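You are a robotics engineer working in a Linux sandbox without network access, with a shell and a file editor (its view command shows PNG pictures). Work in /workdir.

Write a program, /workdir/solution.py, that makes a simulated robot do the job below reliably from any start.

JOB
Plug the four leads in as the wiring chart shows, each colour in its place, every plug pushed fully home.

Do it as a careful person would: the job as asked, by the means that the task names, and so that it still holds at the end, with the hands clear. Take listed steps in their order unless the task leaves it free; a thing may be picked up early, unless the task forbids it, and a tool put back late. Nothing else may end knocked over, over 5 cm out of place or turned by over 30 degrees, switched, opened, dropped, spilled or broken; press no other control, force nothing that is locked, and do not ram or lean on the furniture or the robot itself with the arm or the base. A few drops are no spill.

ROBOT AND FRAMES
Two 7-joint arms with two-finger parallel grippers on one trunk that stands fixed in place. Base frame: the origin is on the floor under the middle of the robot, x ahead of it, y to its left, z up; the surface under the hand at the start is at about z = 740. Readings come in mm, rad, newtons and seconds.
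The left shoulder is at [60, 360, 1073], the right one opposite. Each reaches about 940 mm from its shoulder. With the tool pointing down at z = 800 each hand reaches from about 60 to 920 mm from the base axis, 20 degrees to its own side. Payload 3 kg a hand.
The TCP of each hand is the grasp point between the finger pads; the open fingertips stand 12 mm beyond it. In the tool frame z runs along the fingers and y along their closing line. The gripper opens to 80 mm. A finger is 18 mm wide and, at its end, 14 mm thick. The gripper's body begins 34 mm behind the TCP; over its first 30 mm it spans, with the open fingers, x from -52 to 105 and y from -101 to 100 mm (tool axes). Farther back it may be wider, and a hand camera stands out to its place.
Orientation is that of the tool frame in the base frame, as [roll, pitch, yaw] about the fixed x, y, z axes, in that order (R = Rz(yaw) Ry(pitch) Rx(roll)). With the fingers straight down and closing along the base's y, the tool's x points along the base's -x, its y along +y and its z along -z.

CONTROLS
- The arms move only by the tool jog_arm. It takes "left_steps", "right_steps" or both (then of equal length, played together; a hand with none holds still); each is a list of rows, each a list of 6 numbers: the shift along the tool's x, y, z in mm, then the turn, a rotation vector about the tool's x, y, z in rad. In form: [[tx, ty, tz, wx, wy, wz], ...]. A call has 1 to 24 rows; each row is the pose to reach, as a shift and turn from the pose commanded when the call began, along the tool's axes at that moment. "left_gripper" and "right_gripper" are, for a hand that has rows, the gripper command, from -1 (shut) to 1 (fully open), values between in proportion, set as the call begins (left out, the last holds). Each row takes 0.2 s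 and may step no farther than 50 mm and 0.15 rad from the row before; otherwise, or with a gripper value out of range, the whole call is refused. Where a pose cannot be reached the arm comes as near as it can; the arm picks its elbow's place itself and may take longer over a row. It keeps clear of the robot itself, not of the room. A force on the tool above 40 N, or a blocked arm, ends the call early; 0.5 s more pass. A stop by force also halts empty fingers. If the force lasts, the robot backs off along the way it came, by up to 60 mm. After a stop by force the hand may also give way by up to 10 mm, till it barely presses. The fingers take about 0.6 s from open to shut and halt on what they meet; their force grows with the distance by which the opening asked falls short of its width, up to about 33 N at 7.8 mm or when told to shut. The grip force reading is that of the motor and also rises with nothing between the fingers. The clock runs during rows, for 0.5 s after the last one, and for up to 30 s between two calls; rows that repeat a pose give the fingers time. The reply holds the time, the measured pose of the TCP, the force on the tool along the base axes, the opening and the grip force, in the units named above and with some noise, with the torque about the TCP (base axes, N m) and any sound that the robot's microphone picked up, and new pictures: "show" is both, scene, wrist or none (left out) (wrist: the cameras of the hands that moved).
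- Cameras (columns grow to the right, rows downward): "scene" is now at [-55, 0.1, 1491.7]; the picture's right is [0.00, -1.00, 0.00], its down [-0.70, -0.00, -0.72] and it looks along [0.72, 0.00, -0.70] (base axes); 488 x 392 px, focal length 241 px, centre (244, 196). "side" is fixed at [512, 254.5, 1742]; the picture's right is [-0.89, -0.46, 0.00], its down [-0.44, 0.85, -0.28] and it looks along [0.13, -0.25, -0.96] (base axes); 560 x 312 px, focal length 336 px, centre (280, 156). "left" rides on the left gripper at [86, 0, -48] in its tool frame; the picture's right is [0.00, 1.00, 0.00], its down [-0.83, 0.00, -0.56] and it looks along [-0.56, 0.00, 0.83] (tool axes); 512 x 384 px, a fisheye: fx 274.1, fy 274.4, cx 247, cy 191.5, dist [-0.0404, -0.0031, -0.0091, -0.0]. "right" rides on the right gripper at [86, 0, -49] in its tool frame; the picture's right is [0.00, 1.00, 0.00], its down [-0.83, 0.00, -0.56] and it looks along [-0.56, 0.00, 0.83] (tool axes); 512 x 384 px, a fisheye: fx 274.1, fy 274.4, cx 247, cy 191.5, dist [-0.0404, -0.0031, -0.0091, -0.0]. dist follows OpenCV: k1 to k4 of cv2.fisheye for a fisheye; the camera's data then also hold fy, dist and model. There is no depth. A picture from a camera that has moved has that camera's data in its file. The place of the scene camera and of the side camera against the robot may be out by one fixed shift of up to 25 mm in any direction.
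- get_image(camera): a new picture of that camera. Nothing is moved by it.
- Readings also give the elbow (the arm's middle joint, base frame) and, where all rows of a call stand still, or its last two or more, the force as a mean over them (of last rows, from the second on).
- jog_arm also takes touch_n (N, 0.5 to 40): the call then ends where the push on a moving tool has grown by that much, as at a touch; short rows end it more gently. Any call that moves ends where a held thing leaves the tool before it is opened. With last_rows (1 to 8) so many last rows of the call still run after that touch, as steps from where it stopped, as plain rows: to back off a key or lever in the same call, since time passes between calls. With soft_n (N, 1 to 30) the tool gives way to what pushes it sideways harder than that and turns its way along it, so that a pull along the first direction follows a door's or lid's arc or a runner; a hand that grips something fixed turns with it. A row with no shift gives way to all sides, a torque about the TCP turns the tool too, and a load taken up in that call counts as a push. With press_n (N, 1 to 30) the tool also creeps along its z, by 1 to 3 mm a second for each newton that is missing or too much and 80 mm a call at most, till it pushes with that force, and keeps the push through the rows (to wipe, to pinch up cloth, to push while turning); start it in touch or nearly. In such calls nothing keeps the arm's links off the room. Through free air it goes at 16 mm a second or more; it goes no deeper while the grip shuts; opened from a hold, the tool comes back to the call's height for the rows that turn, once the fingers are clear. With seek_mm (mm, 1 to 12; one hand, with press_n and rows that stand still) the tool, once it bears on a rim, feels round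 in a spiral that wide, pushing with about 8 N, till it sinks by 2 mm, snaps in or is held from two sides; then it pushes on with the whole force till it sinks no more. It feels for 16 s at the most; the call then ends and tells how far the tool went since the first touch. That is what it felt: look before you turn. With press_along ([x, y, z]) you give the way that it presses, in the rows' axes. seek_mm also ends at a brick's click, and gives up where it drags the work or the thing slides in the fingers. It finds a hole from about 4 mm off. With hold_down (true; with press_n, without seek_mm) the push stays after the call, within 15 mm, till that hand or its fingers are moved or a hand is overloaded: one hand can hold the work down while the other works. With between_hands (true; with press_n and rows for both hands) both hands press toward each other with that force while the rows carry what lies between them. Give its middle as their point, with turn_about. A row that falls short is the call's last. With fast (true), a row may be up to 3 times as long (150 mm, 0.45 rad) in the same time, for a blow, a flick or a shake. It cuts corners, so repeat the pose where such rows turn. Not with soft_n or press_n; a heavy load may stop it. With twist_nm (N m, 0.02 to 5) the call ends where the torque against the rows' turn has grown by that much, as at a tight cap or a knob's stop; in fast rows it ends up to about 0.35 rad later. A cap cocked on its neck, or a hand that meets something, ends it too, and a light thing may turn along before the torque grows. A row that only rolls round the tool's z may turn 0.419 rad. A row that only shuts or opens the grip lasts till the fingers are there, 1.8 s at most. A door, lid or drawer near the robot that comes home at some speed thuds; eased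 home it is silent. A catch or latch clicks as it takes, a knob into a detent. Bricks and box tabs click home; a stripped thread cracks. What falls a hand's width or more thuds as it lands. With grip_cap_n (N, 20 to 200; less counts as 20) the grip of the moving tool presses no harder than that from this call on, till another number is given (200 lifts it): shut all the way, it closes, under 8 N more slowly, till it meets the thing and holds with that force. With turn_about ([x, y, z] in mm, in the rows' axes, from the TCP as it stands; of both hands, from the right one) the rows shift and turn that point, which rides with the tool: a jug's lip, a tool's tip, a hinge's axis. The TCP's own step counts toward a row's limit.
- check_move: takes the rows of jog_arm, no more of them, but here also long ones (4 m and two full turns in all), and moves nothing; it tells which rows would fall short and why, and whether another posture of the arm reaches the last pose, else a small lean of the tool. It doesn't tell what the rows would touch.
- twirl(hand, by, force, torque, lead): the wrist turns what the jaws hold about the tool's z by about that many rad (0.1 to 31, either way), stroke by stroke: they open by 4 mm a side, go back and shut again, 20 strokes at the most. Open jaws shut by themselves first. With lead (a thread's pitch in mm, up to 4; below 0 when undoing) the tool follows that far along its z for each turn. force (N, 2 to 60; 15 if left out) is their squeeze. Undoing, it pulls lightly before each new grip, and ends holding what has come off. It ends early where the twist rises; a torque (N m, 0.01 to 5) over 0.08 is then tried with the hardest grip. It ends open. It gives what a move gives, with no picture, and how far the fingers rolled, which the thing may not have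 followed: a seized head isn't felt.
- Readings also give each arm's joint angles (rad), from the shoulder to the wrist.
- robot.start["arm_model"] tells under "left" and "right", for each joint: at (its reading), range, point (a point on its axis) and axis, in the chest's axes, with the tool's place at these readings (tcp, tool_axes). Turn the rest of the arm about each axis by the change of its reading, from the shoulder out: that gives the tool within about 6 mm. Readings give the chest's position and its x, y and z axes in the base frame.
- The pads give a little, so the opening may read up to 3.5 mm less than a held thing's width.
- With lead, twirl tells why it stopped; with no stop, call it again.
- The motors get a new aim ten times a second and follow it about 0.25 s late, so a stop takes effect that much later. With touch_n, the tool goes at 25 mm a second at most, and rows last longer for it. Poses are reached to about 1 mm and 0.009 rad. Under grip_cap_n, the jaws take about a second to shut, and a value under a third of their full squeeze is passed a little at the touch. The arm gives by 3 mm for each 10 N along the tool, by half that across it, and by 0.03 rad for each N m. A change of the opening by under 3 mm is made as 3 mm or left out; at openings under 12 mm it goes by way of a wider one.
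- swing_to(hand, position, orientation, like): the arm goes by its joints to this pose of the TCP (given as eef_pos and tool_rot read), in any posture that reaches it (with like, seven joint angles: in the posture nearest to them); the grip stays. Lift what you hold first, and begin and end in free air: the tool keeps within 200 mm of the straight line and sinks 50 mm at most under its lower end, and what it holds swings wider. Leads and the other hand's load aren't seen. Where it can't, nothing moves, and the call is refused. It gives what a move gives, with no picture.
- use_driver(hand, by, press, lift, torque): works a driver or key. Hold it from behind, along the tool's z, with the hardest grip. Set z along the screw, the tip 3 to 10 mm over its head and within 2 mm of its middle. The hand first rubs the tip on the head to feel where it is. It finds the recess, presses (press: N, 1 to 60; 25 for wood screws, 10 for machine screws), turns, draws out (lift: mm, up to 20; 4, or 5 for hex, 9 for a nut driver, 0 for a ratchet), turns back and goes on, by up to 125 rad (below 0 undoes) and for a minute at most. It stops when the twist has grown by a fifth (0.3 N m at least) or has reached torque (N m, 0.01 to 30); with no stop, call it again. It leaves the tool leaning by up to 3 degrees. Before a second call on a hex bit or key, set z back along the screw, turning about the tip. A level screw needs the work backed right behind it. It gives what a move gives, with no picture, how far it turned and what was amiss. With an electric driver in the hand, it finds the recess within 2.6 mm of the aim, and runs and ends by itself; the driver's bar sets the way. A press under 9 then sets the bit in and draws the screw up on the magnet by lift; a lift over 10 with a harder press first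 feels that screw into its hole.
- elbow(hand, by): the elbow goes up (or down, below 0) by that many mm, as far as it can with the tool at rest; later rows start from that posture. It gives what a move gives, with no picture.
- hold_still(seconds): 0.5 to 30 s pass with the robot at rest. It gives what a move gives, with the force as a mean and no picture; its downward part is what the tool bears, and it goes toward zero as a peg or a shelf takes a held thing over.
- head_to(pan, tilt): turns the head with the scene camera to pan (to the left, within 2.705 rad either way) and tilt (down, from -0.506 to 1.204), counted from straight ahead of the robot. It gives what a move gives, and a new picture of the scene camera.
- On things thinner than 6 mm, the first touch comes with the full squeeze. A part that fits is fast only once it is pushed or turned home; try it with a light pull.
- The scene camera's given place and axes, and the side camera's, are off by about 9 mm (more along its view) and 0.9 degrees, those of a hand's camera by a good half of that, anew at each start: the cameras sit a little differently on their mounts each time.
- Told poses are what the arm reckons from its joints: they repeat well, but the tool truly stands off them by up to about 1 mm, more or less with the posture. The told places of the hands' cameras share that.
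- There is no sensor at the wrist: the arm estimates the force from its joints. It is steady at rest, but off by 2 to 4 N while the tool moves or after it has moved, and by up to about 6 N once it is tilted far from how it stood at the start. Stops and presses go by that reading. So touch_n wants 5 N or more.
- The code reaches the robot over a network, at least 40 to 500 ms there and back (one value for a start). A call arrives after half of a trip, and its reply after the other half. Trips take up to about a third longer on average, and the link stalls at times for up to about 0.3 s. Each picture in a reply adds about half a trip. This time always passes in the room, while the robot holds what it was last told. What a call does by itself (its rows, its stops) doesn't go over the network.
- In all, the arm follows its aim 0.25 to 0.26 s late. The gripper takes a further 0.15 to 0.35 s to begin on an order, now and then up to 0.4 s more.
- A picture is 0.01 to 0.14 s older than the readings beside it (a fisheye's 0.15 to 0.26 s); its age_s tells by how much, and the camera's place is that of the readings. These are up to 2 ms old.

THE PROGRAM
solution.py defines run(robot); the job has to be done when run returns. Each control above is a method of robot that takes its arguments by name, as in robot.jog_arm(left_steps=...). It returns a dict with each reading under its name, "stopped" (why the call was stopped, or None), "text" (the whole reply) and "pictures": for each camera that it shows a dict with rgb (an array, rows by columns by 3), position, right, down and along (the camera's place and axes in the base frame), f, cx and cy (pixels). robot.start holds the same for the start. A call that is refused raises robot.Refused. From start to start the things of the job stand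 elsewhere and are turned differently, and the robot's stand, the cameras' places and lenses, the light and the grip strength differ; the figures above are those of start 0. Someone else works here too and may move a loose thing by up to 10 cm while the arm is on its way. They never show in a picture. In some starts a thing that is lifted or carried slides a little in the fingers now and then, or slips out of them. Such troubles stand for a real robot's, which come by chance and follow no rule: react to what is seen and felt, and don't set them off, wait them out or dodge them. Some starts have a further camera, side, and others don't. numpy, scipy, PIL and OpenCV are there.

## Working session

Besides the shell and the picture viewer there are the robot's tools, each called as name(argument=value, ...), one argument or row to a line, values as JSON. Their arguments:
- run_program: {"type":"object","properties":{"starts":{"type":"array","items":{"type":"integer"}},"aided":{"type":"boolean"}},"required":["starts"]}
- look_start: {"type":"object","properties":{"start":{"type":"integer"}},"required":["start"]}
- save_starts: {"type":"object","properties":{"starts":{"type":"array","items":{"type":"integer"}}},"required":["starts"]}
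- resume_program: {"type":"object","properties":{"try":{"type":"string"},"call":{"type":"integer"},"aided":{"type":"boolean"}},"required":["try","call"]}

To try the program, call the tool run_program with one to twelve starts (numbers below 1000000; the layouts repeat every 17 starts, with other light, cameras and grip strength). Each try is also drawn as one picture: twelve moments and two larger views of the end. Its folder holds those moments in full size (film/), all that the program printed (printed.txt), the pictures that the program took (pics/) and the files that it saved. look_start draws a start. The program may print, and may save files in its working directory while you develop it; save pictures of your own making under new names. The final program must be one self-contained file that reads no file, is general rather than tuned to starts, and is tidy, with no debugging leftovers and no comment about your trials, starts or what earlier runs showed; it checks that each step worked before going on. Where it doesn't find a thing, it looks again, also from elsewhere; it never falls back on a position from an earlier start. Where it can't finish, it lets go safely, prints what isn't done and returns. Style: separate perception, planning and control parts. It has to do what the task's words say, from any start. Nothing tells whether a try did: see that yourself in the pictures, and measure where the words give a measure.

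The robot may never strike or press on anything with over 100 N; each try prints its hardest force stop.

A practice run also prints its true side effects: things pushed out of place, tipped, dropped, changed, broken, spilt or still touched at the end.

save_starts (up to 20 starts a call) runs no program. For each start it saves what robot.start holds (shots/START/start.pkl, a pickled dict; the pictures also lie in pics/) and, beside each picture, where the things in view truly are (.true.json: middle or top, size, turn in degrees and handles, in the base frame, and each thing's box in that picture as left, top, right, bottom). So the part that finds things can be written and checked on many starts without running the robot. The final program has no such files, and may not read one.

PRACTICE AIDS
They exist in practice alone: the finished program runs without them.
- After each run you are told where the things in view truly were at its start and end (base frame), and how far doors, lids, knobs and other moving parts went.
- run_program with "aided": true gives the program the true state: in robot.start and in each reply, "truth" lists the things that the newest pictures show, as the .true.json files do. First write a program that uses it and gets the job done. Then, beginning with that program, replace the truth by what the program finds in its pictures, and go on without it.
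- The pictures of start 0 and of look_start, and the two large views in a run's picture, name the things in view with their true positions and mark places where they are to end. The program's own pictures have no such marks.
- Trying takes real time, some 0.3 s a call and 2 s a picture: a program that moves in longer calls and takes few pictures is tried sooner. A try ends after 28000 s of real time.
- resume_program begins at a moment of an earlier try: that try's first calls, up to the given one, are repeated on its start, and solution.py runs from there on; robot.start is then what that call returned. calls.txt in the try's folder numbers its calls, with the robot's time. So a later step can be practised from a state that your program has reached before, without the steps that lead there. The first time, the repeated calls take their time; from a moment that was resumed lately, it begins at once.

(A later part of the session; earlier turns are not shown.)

```bash
cd /workdir && wc -l parts/*.py && cat parts/p1_base.py parts/p2_see.py
```

```text
  204 parts/p1_base.py
   78 parts/p2_see.py
  161 parts/p2b_sockets.py
  101 parts/p2c_leads.py
  213 parts/p3_arm.py
  233 parts/p4_plan.py
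  101 parts/p5_rig.py
  150 parts/p6_job.py
 1241 total
"""Plug four jack leads into a chain of strobes, as the wiring chart shows.

The hand cameras find the boxes, their sockets and the chart, and are calibrated on the
sockets. A plug is gripped off the table with the hand leaning by 45 degrees, so that half a
roll of the wrist stands it upright in full view of the hand camera. It is sighted onto its
socket and pushed home. Lengths are in mm, in the base frame unless said otherwise.

Parts: geometry and the model of the work, perception, planning, control.
"""
import itertools
from dataclasses import dataclass, field, replace
from functools import cache, cached_property

import cv2
import numpy as np
from scipy.optimize import least_squares, linear_sum_assignment
from scipy.spatial.transform import Rotation

# ======================================================================================
# Geometry and the model of the work
# ======================================================================================

HANDS = ("left", "right")
SIDE = {"left": 1, "right": -1}
UP = np.array([0.0, 0.0, 1.0])
TABLE_Z = 740.0
DECK_Z = TABLE_Z + 44.0             # the tops of the boxes, where the sockets are
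SOCKET_PITCH = 80.0                 # between the two sockets of one box

# A plug, along its axis from the middle of its coloured barrel.
BARREL_RADIUS, BARREL_HALF = 7.0, 15.0
BOOT_END, COLLAR_END, PIN_END = -27.0, 21.0, 49.0
CORD_RADIUS, CORD_LENGTH = 2.2, 280.0
SEATED_Z = DECK_Z + 19.0            # the middle of the barrel of a plug that is fully home

LEAN = np.pi / 4                    # of the hand from the vertical, gripping and plugging in
CAMERA_PLACE = np.array([86.0, 0.0, -48.0])     # in the tool frame
CAMERA_SLANT = np.radians(34.0)                 # of its view from the tool's z


def unit(vector):
    vector = np.asarray(vector, float)
    return vector / np.linalg.norm(vector, axis=-1, keepdims=True)


def level(yaw):
    """The horizontal direction with this yaw."""
    return np.array([np.cos(yaw), np.sin(yaw), 0.0])


def yaw_of(vector):
    return float(np.arctan2(vector[1], vector[0]))


def wrap(angle):
    return (angle + np.pi) % (2 * np.pi) - np.pi


def at_height(point, z):
    return np.array([point[0], point[1], z], float)


def flat_distance(a, b):
    return np.linalg.norm(np.asarray(a)[..., :2] - np.asarray(b)[..., :2], axis=-1)


def rotation(vector):
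    return Rotation.from_rotvec(vector).as_matrix()


def rotation_vector(matrix):
    return Rotation.from_matrix(matrix).as_rotvec()


def tool_axes(yaw, lean, camera_ahead=False):
    """Fingers down, leaning toward yaw, with the camera on that side or on the other."""
    z = level(yaw) * np.sin(lean) - UP * np.cos(lean)
    x = (level(yaw) * np.cos(lean) + UP * np.sin(lean)) * (1 if camera_ahead else -1)
    return np.column_stack([x, np.cross(z, x), z])


@dataclass
class Pose:
    """A pose of the TCP."""
    position: np.ndarray
    axes: np.ndarray

    def shifted(self, shift):
        return Pose(self.position + shift, self.axes)

    def to_base(self, point):
        return self.position + np.asarray(point) @ self.axes.T

    def to_tool(self, point):
        return (np.asarray(point) - self.position) @ self.axes

    def toward(self, other, share):
        turn = rotation_vector(self.axes.T @ other.axes)
        return Pose(self.position + share * (other.position - self.position),
                    self.axes @ rotation(share * turn))

    def steps_to(self, other, shift, turn):
        """How many steps of at most this shift and turn lead to the other pose."""
        angle = np.linalg.norm(rotation_vector(self.axes.T @ other.axes))
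        way = np.linalg.norm(other.position - self.position)
        return max(1, int(np.ceil(max(way / shift, angle / turn))))


@dataclass
class Block:
    """An upright box that the robot must keep clear of."""
    middle: np.ndarray
    half: tuple
    yaw: float = 0.0

    def distance(self, points):
        local = np.abs((points - self.middle) @ rotation(UP * self.yaw)) - self.half
        return np.linalg.norm(np.maximum(local, 0), axis=-1) + np.minimum(local.max(-1), 0)


@dataclass
class Plug:
    """The middle of a plug's barrel and the direction of its pin."""
    middle: np.ndarray
    axis: np.ndarray

    def point(self, along):
        return self.middle + along * self.axis

    def in_tool(self, pose):
        return Plug(pose.to_tool(self.middle), self.axis @ pose.axes)

    def in_base(self, pose):
        return Plug(pose.to_base(self.middle), pose.axes @ self.axis)

    def block(self):
        if abs(self.axis[2]) > 0.8:
            return Block(self.point(-3.0), (10.0, 10.0, 25.0))
        return Block(self.point(11.0), (38.0, BARREL_RADIUS, BARREL_RADIUS), yaw_of(self.axis))


@dataclass
class Kind:
    """A kind of box: its sockets from left to right, and its parts as (front, back, half
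    width, top), measured from the middle of its row of sockets."""
    labels: tuple
    parts: tuple


KINDS = {
    "PEDAL": Kind(("OUT",), ((-30, 120, 38, DECK_Z), (35, 120, 38, DECK_Z + 14))),
    "CONTROL": Kind(("PEDAL", "OUT"), ((-30, 115, 75, DECK_Z),)),
    "STROBE": Kind(("IN", "LINK"), ((-30, 115, 75, DECK_Z), (55, 115, 75, DECK_Z + 74))),
}


@dataclass
class Device:
    """A box; origin is the middle of its row of sockets, yaw points to its back."""
    kind: str
    origin: np.ndarray
    yaw: float
    name: str = ""

    def point(self, back, left, up=0.0):
        return self.origin + back * level(self.yaw) + left * level(self.yaw + np.pi / 2) + up * UP

    def socket(self, label):
        labels = KINDS[self.kind].labels
        return self.point(0.0, SOCKET_PITCH * ((len(labels) - 1) / 2 - labels.index(label)))

    def blocks(self):
        return [Block(at_height(self.point((front + back) / 2, 0), (TABLE_Z + top) / 2),
                      ((back - front) / 2, half, (top - TABLE_Z) / 2), self.yaw)
                for front, back, half, top in KINDS[self.kind].parts]


@dataclass
class Bench:
    """What is known of the work. A socket goes by (name of its box, its label)."""
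    devices: dict = field(default_factory=dict)     # name -> Device
    wiring: dict = field(default_factory=dict)      # colour -> its two sockets
    plugged: set = field(default_factory=set)       # the sockets that hold a plug
    loose: dict = field(default_factory=dict)       # colour -> the Plugs lying about
    cords: dict = field(default_factory=dict)       # colour -> points of its lead on the table

    def place(self, socket):
        return self.devices[socket[0]].socket(socket[1])

    def open_ends(self, colour):
        return [socket for socket in self.wiring[colour] if socket not in self.plugged]

    def seated(self, socket):
        return Plug(at_height(self.place(socket), SEATED_Z), -UP)

    def blocks(self, without=None):
        """The boxes, the plugs in them (but for one socket) and the chart behind them."""
        blocks = [block for device in self.devices.values() for block in device.blocks()]
        blocks += [self.seated(socket).block() for socket in self.plugged if socket != without]
        if self.devices:
            row = np.median([device.origin[0] for device in self.devices.values()])
            blocks.append(Block(np.array([row + 270.0, 0.0, TABLE_Z]), (100.0, 900.0, 320.0)))
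        return blocks


# ======================================================================================
# Perception
# ======================================================================================

FINGER_SECTIONS = (((0, 12), (14, 12), (0, -10), (16, -8)), ((2, -10), (16, -6), (12, -36), (30, -30)))


@dataclass(eq=False)
class Camera:
    """What has been learnt of a hand camera: the shift and turn, in its own axes, that correct
    its told place, and the hue that the table top has in its pictures."""
    mount: np.ndarray = field(default_factory=lambda: np.zeros(6))
    cast: np.ndarray = None


class View:
    """A picture of a hand camera (a fisheye), with the hand's pose and opening."""

    def __init__(self, picture, camera, tool, opening):
        self.rgb = picture["rgb"]
        self.camera, self.tool, self.opening = camera, tool, opening
        self.focal = np.array([picture["f"], picture["fy"]])
        self.centre = np.array([picture["cx"], picture["cy"]])
        self.lens = np.r_[np.asarray(picture["dist"], float)[::-1], 1.0]
        axes = np.column_stack([picture["right"], picture["down"], picture["along"]])
        self.told = Pose(np.array(picture["position"], float), Rotation.from_matrix(axes).as_matrix())

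    @property
    def position(self):
        return self.told.to_base(self.camera.mount[:3])

    @property
    def axes(self):
        return self.told.axes @ cv2.Rodrigues(self.camera.mount[3:])[0]

    def project(self, points):
        local = (np.asarray(points) - self.position) @ self.axes
        radius = np.hypot(local[..., 0], local[..., 1]) + 1e-9
        angle = np.arctan2(radius, local[..., 2])
        held = np.minimum(angle, 1.3)
        bent = angle * np.polyval(self.lens, held ** 2)
        return local[..., :2] * (bent / radius)[..., None] * self.focal + self.centre

    def rays(self, pixels):
        local = (np.asarray(pixels) - self.centre) / self.focal
        bent = np.linalg.norm(local, axis=-1, keepdims=True) + 1e-9
        angle = bent
        for _ in range(10):
            angle = bent / np.polyval(self.lens, np.minimum(angle, 1.3) ** 2)
        return np.concatenate([local * np.sin(angle) / bent, np.cos(angle)], -1) @ self.axes.T

    def on_level(self, pixels, z):
        """Where the pixels' rays meet the horizontal plane at this height."""
        rays = self.rays(pixels)
        return self.position + rays * ((z - self.position[2]) / np.minimum(rays[..., 2:], -1e-3))

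    def sample(self, image, points):
        """The image, which has this picture's layout, at a grid of points in the room."""
        pixels = self.project(points).astype(np.float32)
        return cv2.remap(image, pixels[..., 0], pixels[..., 1], cv2.INTER_LINEAR)

    @cached_property
    def grey(self):
        """The logarithm of the brightness, in which shadows keep their contrast."""
        return np.log(self.rgb.mean(2, dtype=np.float32) + 12.0)

    @cached_property
    def clear(self):
        """1 where the picture shows the room, 0 where it shows the hand."""
        hand = np.zeros(self.rgb.shape[:2], np.uint8)
        edge = self.project(self.tool.to_base([(20, y, -27) for y in range(-130, 131, 10)]))
        cv2.fillPoly(hand, [np.vstack([edge, [(999, 999), (-999, 999)]]).astype(np.int32)], 1)
        for side, section in itertools.product((-1, 1), FINGER_SECTIONS):
            corners = [(x, side * (self.opening / 2 + y), z) for x in (-10, 10) for y, z in section]
            pixels = self.project(self.tool.to_base(corners)).astype(np.int32)
            cv2.fillConvexPoly(hand, cv2.convexHull(pixels), 1)
        return 1.0 - cv2.dilate(hand, np.ones((17, 17), np.uint8)).astype(np.float32)
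```

```bash
cd /workdir && cat parts/p3_arm.py parts/p4_plan.py
```

```text
# ======================================================================================
# Planning
# ======================================================================================

TRUNK = Block(np.array([-40.0, 0.0, 1100.0]), (150.0, 170.0, 500.0))
TABLE = Block(np.array([700.0, 0.0, TABLE_Z - 100.0]), (600.0, 1200.0, 100.0))


def hand_outline(opening):
    """Points on the outside of a hand, in the tool frame, and the gap that each must keep."""
    body = [(side * x, y, z) for x, z in ((0, -35), (20, -35), (27, -60), (32, -100))
            for side in (-1, 1) for y in np.linspace(-100, 100, 17)]
    fittings = [(x, y, z) for x, z in ((-52, -42), (-52, -82), (68, -57), (87, -45), (105, -70))
                for y in (-16, 0, 16)]
    fingers = [(x, side * (opening / 2 + y), z) for x in (-9, 9) for side in (-1, 1)
               for y, z in ((0, 12), (14, 12), (15, -6), (26, -26))]
    gaps = [5.0] * (len(body) + len(fittings)) + [1.0] * len(fingers)
    return np.array(body + fittings + fingers, float), np.array(gaps)


def hand_room(poses, blocks, opening):
    """The least spare gap between the hand at these poses and the blocks."""
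    outline, gaps = hand_outline(opening)
    points = np.array([pose.to_base(outline) for pose in poses])
    return min([(block.distance(points) - gaps).min() for block in blocks], default=np.inf)


def subdivided(poses, shift=45.0, turn=0.3):
    fine = [poses[0]]
    for start, end in zip(poses, poses[1:]):
        count = start.steps_to(end, shift, turn)
        fine += [start.toward(end, i / count) for i in range(1, count)] + [end]
    return fine


@dataclass
class Route:
    """Poses of one hand, close together, with the joint angles for each."""
    hand: str
    poses: list
    postures: np.ndarray
    cost: float

    def index(self, pose):
        return next(i for i, own in enumerate(self.poses) if own is pose)

    def nearest(self, pose, last):
        """The index, up to last, of the route's pose that is most like this one."""
        return int(np.argmin([own.steps_to(pose, 1.0, 0.01) for own in self.poses[:last + 1]]))


class ArmModel:
    """The kinematics of one arm, for many postures at once."""
    SEEDS = 48
    LINK_GAP = 15.0

    def __init__(self, start, hand):
        model = start["arm_model"][hand]
        chest, origin = np.array(start["chest axes"]).T, np.array(start["chest position"])
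        self.hand = hand
        self.rest = np.array(model["at"])
        self.low, self.high = np.array(model["range"]).T
        self.points = np.array(model["point"]) @ chest.T + origin
        self.axes = unit(np.array(model["axis"]) @ chest.T)
        self.crosses = np.array([np.cross(np.eye(3), axis) for axis in self.axes])
        self.tool = Pose(chest @ model["tcp"] + origin,
                         Rotation.from_matrix(chest @ np.array(model["tool_axes"]).T).as_matrix())
        self.easy_low = np.maximum(self.low + 0.35, [-2.0, 0.2, -2.0, 0.85, -9, -9, -9])
        self.easy_high = np.minimum(self.high - 0.35, [2.0, 9, 2.0, 9, 9, 2.3, 9])
        self.seeds = np.random.default_rng(0).uniform(
            [-1.0, 0.3, -1.0, 1.2, -2.5, 0.0, -3.2], [1.0, 1.2, 1.0, 2.4, 2.5, 1.5, 1.7],
            (self.SEEDS, 7))
        self.balls = self._link_balls()

    def _link_balls(self):
        """The links as (the joint that carries it, middle, radius)."""
        elbow, wrist = self.points[3], self.points[4]
        forearm = self.axes[4] * np.sign(self.axes[4] @ (wrist - elbow))
        bulge = self.axes[5] * (-80.0 if self.hand == "left" else 80.0)
        return [(2, elbow, 105.0), (3, wrist - 300 * forearm, 70.0), (4, wrist - 210 * forearm, 70.0),
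                (4, wrist - 100 * forearm + bulge, 48.0), (4, wrist + bulge, 55.0), (5, wrist, 62.0),
                *[(5, self.tool.to_base([0, 0, -back]), 58.0) for back in (150, 207, 250)]]

    def _links(self, postures):
        """How each link has turned and shifted from its place at the rest posture."""
        turn, shift = np.eye(3), np.zeros(3)
        links = []
        for point, cross, angle in zip(self.points, self.crosses, (postures - self.rest).T):
            angle = angle[:, None, None]
            own = np.eye(3) + np.sin(angle) * cross + (1 - np.cos(angle)) * (cross @ cross)
            shift = shift + (turn @ (point - own @ point)[..., None])[..., 0]
            turn = turn @ own
            links.append((turn, shift))
        return links

    def tool_at(self, postures):
        turn, shift = self._links(postures)[-1]
        return turn @ self.tool.position + shift, turn @ self.tool.axes

    def pose_at(self, posture):
        places, axes = self.tool_at(posture[None])
        return Pose(places[0], axes[0])

    def span(self, pose):
        """How far the arm is stretched with the tool at this pose; 1 is its whole length."""
        shoulder, elbow, wrist = self.points[1], self.points[3], self.points[5]
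        length = np.linalg.norm(elbow - shoulder) + np.linalg.norm(wrist - elbow)
        return np.linalg.norm(pose.to_base([0.0, 0.0, self.tool.to_tool(wrist)[2]]) - shoulder) / length

    def _excess(self, postures):
        return postures - np.clip(postures, self.easy_low, self.easy_high)

    def solve(self, postures, pose, rounds):
        """Moves the postures to the pose, away from the joints' ends; also tells the misses."""
        for remaining in range(rounds, -1, -1):
            links = self._links(postures)
            tcp = links[-1][0] @ self.tool.position + links[-1][1]
            off = pose.axes @ (links[-1][0] @ self.tool.axes).transpose(0, 2, 1)
            error = np.hstack([(pose.position - tcp) / 300.0, rotation_vector(off)])
            if remaining == 0:
                return postures, np.linalg.norm(error, axis=1)
            axes = np.stack([turn @ axis for (turn, _), axis in zip(links, self.axes)], 1)
            points = np.stack([turn @ p + shift for (turn, shift), p in zip(links, self.points)], 1)
            columns = np.concatenate([np.cross(axes, tcp[:, None] - points) / 300.0, axes], 2)
            jacobian = columns.transpose(0, 2, 1)
            ease = -0.15 * self._excess(postures) * (remaining > 2)
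            wanted = error[..., None] - jacobian @ ease[..., None]
            step = ease + (columns @ np.linalg.solve(jacobian @ columns + 1e-3 * np.eye(6), wanted))[..., 0]
            step *= 0.4 / np.maximum(np.abs(step).max(1, keepdims=True), 0.4)
            postures = np.clip(postures + step, self.low + 0.08, self.high - 0.08)

    def link_room(self, postures, blocks):
        """The spare gap between the links and the table, the trunk and the blocks."""
        links = self._links(postures)
        middles = np.stack([links[j][0] @ middle + links[j][1] for j, middle, _ in self.balls], 1)
        distance = np.min([middles[..., 2] - TABLE_Z, *[b.distance(middles) for b in [TRUNK, *blocks]]], 0)
        return (distance - [radius for _, _, radius in self.balls]).min(1) - self.LINK_GAP

    def routes(self, poses, blocks, anchor=0, postures=None):
        """The ways to lead the tool through the poses without a change of posture, best first.
        They are grown both ways from the pose with the index anchor."""
        before, after = subdivided(poses[:anchor + 1])[::-1], subdivided(poses[anchor:])
        if postures is None:
            postures, miss = self.solve(self.seeds, poses[anchor], 30)
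            postures = postures[miss < 0.004]
        if not len(postures):
            return []
        sound = np.ones(len(postures), bool)
        halves = []
        for half in (before, after):
            chain = [postures]
            for pose in half[1:]:
                reached, miss = self.solve(chain[-1], pose, 5)
                sound &= (miss < 0.008) & (np.abs(reached - chain[-1]).max(1) < 0.7)
                chain.append(reached)
                if not sound.any():
                    return []
            halves.append(chain)
        chains = np.stack(halves[0][:0:-1] + halves[1], 1)[sound]
        room = self.link_room(chains.reshape(-1, 7), blocks).reshape(len(chains), -1).min(1)
        strain = (self._excess(chains) ** 2).sum(2)
        cost = (10 * strain.max(1) + 10 * strain.mean(1) + np.maximum(1 - room / 40.0, 0)
                + 0.1 * np.linalg.norm(np.diff(chains, axis=1), axis=2).sum(1))
        return [Route(self.hand, before[:0:-1] + after, chains[i], cost[i])
                for i in np.argsort(cost) if room[i] > 0]

    def stride(self, route, first, last):
        """How far along the route one move by the joints may go without straying from it."""
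        places = np.array([pose.position for pose in subdivided(route.poses[first:last + 1], 6.0)])
        for end in range(first + 2, last + 1):
            swept, _ = self.tool_at(np.linspace(route.postures[first], route.postures[end], 7))
            stray = np.linalg.norm(swept[:, None] - places, axis=2).min(1).max()
            if stray > 10.0 or np.abs(route.postures[end] - route.postures[first]).max() > 1.3:
                return end - 1
        return last

    def _is_free(self, start, end, blocks, least):
        postures = np.linspace(start, end, 3 + int(np.abs(end - start).max() / 0.06))
        return self._room(postures, blocks) > least

    def _room(self, postures, blocks):
        poses = [Pose(*pair) for pair in zip(*self.tool_at(postures))]
        return min(self.link_room(postures, blocks).min(), hand_room(poses, [TABLE, TRUNK, *blocks], 80.0))

    def _raised(self, posture, rise):
        pose = self.pose_at(posture).shifted(rise * UP - 0.3 * rise * level(0.0))
        return self.solve(posture[None], pose, 15)[0][0]

    def transit(self, start, goal, blocks):
        """Postures that lead from start to goal by moves of the joints, clear of everything."""
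        least = min(15.0, self._room(np.array([start, goal]), blocks) - 1.0)
        ways = [[start, goal]]
        for rise in (100.0, 200.0, 300.0):
            up, over = self._raised(start, rise), self._raised(goal, rise)
            ways += [[start, up, goal], [start, over, goal], [start, up, over, goal],
                     [start, up, self.rest, over, goal]]
        for way in ways:
            legs = list(zip(way, way[1:]))
            if all(self._is_free(a, b, blocks, least) for a, b in legs):
                return [posture for a, b in legs
                        for posture in np.linspace(a, b, 2 + int(np.abs(b - a).max() / 1.3))[1:]]
        return None


def viewing_pose(target, distance, yaw, slant, camera_ahead=False):
    """The pose from which the hand camera looks at the target, toward yaw and so far from the
    vertical."""
    lean = slant + (CAMERA_SLANT if camera_ahead else -CAMERA_SLANT)
    axes = tool_axes(yaw, lean, camera_ahead)
    sight = level(yaw) * np.sin(slant) - UP * np.cos(slant)
    return Pose(target - distance * sight - axes @ CAMERA_PLACE, axes)



# ---- Picking a plug up and bringing it to its socket, or to a better place

OPENING = 30.0                      # of the fingers, to take a plug and to let it go
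CARRY_Z = TABLE_Z + 365.0           # of the TCP when a whole lead hangs from the hand
PIN_DEPTH = PIN_END - (SEATED_Z - DECK_Z)


@dataclass(frozen=True)
class Grip:
    """A way to take a lying plug: the hand leans toward the pin, or away from it."""
    lean: float = LEAN
    camera_ahead: bool = True

    def pose(self, plug):
        """The pose at which the fingers touch the table on both sides of the barrel."""
        height = 12.0 * np.cos(self.lean) + 9.0 * abs(np.sin(self.lean)) + 1.0
        axes = tool_axes(yaw_of(plug.axis), self.lean, self.camera_ahead)
        return Pose(at_height(plug.point(-4.0 * self.lean / LEAN), TABLE_Z + height), axes)

    def hold(self):
        """The plug in the tool frame, once it is gripped."""
        plug = Plug(LYING_Z * UP, level(0.0))
        return plug.in_tool(self.pose(plug))


PLUGGING_GRIP = Grip()
MOVING_GRIPS = (PLUGGING_GRIP, Grip(0.3), Grip(-0.3, False), Grip(-LEAN, False), Grip(-0.3), Grip(0.3, False))


@dataclass
class Plan:
    """What a hand does with one plug; its poses, by name, all lie on the route."""
    colour: str
    plug: Plug
    grip: Grip
    poses: dict
    socket: tuple = None            # None if the plug is only laid elsewhere
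    spot: np.ndarray = None         # where the plug that hangs from the lead is set down
    route: Route = None

    @property
    def hand(self):
        return self.route.hand


def standing_pose(hold, tip, yaw):
    """The pose, leaning toward yaw, at which the held plug stands upright on this point."""
    axes = tool_axes(yaw, np.arctan2(hold.axis[0], hold.axis[2]))
    return Pose(tip - axes @ hold.point(PIN_END), axes)


def picking_poses(plug, grip):
    pose = grip.pose(plug)
    return {"look": pose.shifted(75.0 * UP - 25.0 * pose.axes[:, 2]), "above": pose.shifted(40.0 * UP),
            "grip": pose, "lifted": pose.shifted(105.0 * UP)}


def raised_pose(plug, grip):
    """The whole lead hangs from the hand."""
    return Pose(at_height(plug.point(-40.0), CARRY_Z), grip.pose(plug).axes)


def halfway_pose(start, end, hand):
    """The middle of a turn; a roll of the wrist goes the way round that this arm allows."""
    halfway = start.toward(end, 0.5).shifted(20.0 * UP)
    roll = rotation_vector(start.axes.T @ end.axes)
    if np.linalg.norm(roll) > 2.2 and roll[2] * SIDE[hand] > 0:
        halfway.axes = halfway.axes @ rotation(np.pi * unit(roll))
    return halfway


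def seating_poses(place, yaw):
    seat = standing_pose(PLUGGING_GRIP.hold(), place - PIN_DEPTH * UP, yaw)
    return {"ready": seat.shifted((PIN_DEPTH + 25.0) * UP - 60.0 * level(yaw)),
            "hover": seat.shifted((PIN_DEPTH + 25.0) * UP), "seat": seat}


def trailing_poses(place, yaw, hand):
    """The lead's hanging plug is set down well before the socket and drawn after the hand, so
    that it comes to lie clear of the boxes with its pin toward the robot."""
    axes = tool_axes(yaw, LEAN)
    touchdown = place - DRAG[0] * level(0.0) - SIDE[hand] * DRAG[1] * level(np.pi / 2) - 55.0 * level(yaw)
    return {"carried": Pose(at_height(touchdown, CARRY_Z - 50.0), axes),
            "landed": Pose(at_height(touchdown, CARRY_Z - 100.0), axes)}


DRAG = [290.0, 110.0]
class Planner:
    """Chooses hand, grip and way for what is to be done with a plug."""
    GOOD_COST = 4.0

    def __init__(self, bench, models):
        self.bench, self.models = bench, models

    def clutter(self, colour, but=None):
        """Points of the other leads, and of this lead's plugs but one, on the table."""
        points = [points for other, points in self.bench.cords.items() if other != colour]
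        points += [[plug.point(along) for along in range(-27, 50, 3)]
                   for plugs in self.bench.loose.values() for plug in plugs if plug is not but]
        return np.vstack([np.zeros((4, 3)), *points])

    def finger_room(self, colour, plug):
        """The gap between the clutter and the patch of table that the fingers sweep."""
        patch = Block(plug.point(-2.0), (9.0, OPENING / 2 + 14.0, 50.0), yaw_of(plug.axis))
        return np.sort(patch.distance(self.clutter(colour, plug)))[3]

    def box_room(self, points):
        return np.min([block.distance(points) for device in self.bench.devices.values()
                       for block in device.blocks()])

    def on_table(self, point):
        """Whether the point is in the part of the table that lies before the boxes."""
        origins = np.array([device.origin for device in self.bench.devices.values()])
        return (point[0] > np.median(origins[:, 0]) - 400.0
                and origins[:, 1].min() - 130.0 < point[1] < origins[:, 1].max() + 130.0)

    def routed(self, plan, hand, posture=None):
        """The plan with this arm's best route, from the posture if one is given; or None."""
        blocks, poses = self.bench.blocks(plan.socket), list(plan.poses.values())
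        if hand_room(subdivided(poses, 25.0, 0.2), blocks, OPENING) < 0:
            return None
        if posture is None:
            routes = self.models[hand].routes(poses, blocks, 1)
        else:
            routes = self.models[hand].routes(poses, blocks, 0, posture[None])
        return replace(plan, route=routes[0]) if routes else None

    def reaches(self, hand, poses):
        blocks = self.bench.blocks()
        return hand_room(poses, blocks, OPENING) > 0 and bool(self.models[hand].routes(poses, blocks))

    def best(self, candidates):
        """Of pairs of a plan and a hand, the first that is good, or else the best."""
        plans = []
        for plan, hand in candidates:
            plan = self.routed(plan, hand)
            if plan is not None:
                plans.append(plan)
                if plan.route.cost < self.GOOD_COST or len(plans) > 4:
                    break
        return min(plans, key=lambda plan: plan.route.cost, default=None)

    def hands_for(self, plug, grip, side):
        poses = list(picking_poses(plug, grip).values())
        return [hand for hand in (HANDS if side > 0 else HANDS[::-1]) if self.reaches(hand, poses)]

    def plugging_yaws(self, socket, liked):
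        """The ways that the hand may lean at this socket, best first."""
        blocks, seat = self.bench.blocks(socket), self.bench.place(socket) - PIN_DEPTH * UP
        rated = []
        for yaw in np.linspace(-0.75, 0.75, 11):
            room = hand_room([standing_pose(PLUGGING_GRIP.hold(), seat, yaw)], blocks, OPENING)
            if room > 0:
                rated.append((abs(yaw - liked) - 0.05 * min(room, 8.0), yaw))
        return [yaw for _, yaw in sorted(rated)]

    def plugging(self, colour, plug, socket):
        """A plan that puts this plug into this socket, or None."""
        place, first = self.bench.place(socket), len(self.bench.open_ends(colour)) == 2

        def candidates():
            for hand in self.hands_for(plug, PLUGGING_GRIP, plug.middle[1] + place[1]):
                for yaw in self.plugging_yaws(socket, -0.3 * SIDE[hand] * first)[:6]:
                    ending = seating_poses(place, yaw)
                    if not self.reaches(hand, list(ending.values())):
                        continue
                    for swivel in (0.4, 0.9) if first else (0.0,):
                        poses, spot = picking_poses(plug, PLUGGING_GRIP), None
                        if first:
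                            poses["raised"] = raised_pose(plug, PLUGGING_GRIP)
                            spot = at_height(place + [-180.0, -100.0 * SIDE[hand], 0.0], LYING_Z)
                        rest = (trailing_poses(place, yaw - SIDE[hand] * swivel, hand) if first else {}) | ending
                        poses["halfway"] = halfway_pose(list(poses.values())[-1], list(rest.values())[0], hand)
                        yield Plan(colour, plug, PLUGGING_GRIP, poses | rest, socket, spot), hand

        return self.best(candidates())

    def resting_places(self, colour, plug):
        """Plugs laid on free table, from where they are likely to be plugged in well."""
        bench, ends = self.bench, self.bench.open_ends(colour)
        clutter, middle = self.clutter(colour, plug), np.mean([bench.place(end) for end in ends], 0)
        anchors = [bench.place(end) for end in bench.wiring[colour] if end not in ends]
        rated = []
        for back, left in itertools.product(range(120, 301, 30), range(-210, 211, 30)):
            spot = at_height(middle + [-back, left, 0.0], LYING_Z)
            outward = yaw_of(spot - anchors[0]) if anchors else 0.0
            for swerve in (-0.9, 0.0, 0.9):
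                laid = Plug(spot, level(outward + swerve))
                span = min(model.span(PLUGGING_GRIP.pose(laid)) for model in self.models.values())
                room = min(flat_distance(clutter, laid.point(along)).min() for along in (-15.0, 15.0))
                if (self.on_table(laid.point(-150.0)) and self.box_room(spot) > (140.0 if anchors else 90.0)
                        and all(flat_distance(anchor, spot) < 240.0 for anchor in anchors) and room > 25.0):
                    worth = (min(room, 60.0) - 0.15 * abs(spot[1] - 0.5 * middle[1]) - 0.05 * back - 8.0 * abs(swerve)
                             - 500.0 * max(span - 0.9, 0.0))
                    rated.append((worth, laid))
        return [laid for _, laid in sorted(rated, key=lambda pair: -pair[0])]

    def moving(self, colour, plug):
        """A plan that lays this plug where a plan for plugging it in exists, or None."""
        ends = self.bench.open_ends(colour)
        grips = [(grip, hand) for grip in MOVING_GRIPS for hand in self.hands_for(plug, grip, plug.middle[1])]
        for laid in self.resting_places(colour, plug)[:40:2] if grips else []:
            spot = laid.point(-190.0) if len(ends) == 2 else None

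            def candidates():
                for grip, hand in grips[:4]:
                    poses = picking_poses(plug, grip)
                    if spot is not None:
                        over = Pose(at_height(laid.point(-120.0), CARRY_Z), grip.pose(laid).axes)
                        poses |= {"raised": raised_pose(plug, grip), "carried": over, "landed": over.shifted(-60.0 * UP)}
                    poses |= {"over": grip.pose(laid).shifted(70.0 * UP), "rest": grip.pose(laid)}
                    yield Plan(colour, plug, grip, poses, None, spot), hand

            plan = self.best(candidates())
            if plan is not None and any(self.plugging(colour, laid, end) for end in ends):
                return plan
        return None

    def next_step(self, colour):
        """The best thing to do next with a plug of this lead that has room for the fingers."""
        plugs = sorted(self.bench.loose[colour], key=lambda plug: -self.finger_room(colour, plug))
        plugs = [plug for plug in plugs if self.finger_room(colour, plug) > 2.0]
        plans = []
        for socket, plug in itertools.product(self.bench.open_ends(colour), plugs):
            plans.append(self.plugging(colour, plug, socket))
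            if plans[-1] is not None and plans[-1].route.cost < self.GOOD_COST:
                break
        plans = [plan for plan in plans if plan is not None and plan.route.cost < 3 * self.GOOD_COST]
        if plans:
            return min(plans, key=lambda plan: plan.route.cost)
        return next(filter(None, (self.moving(colour, plug) for plug in plugs)), None)
```

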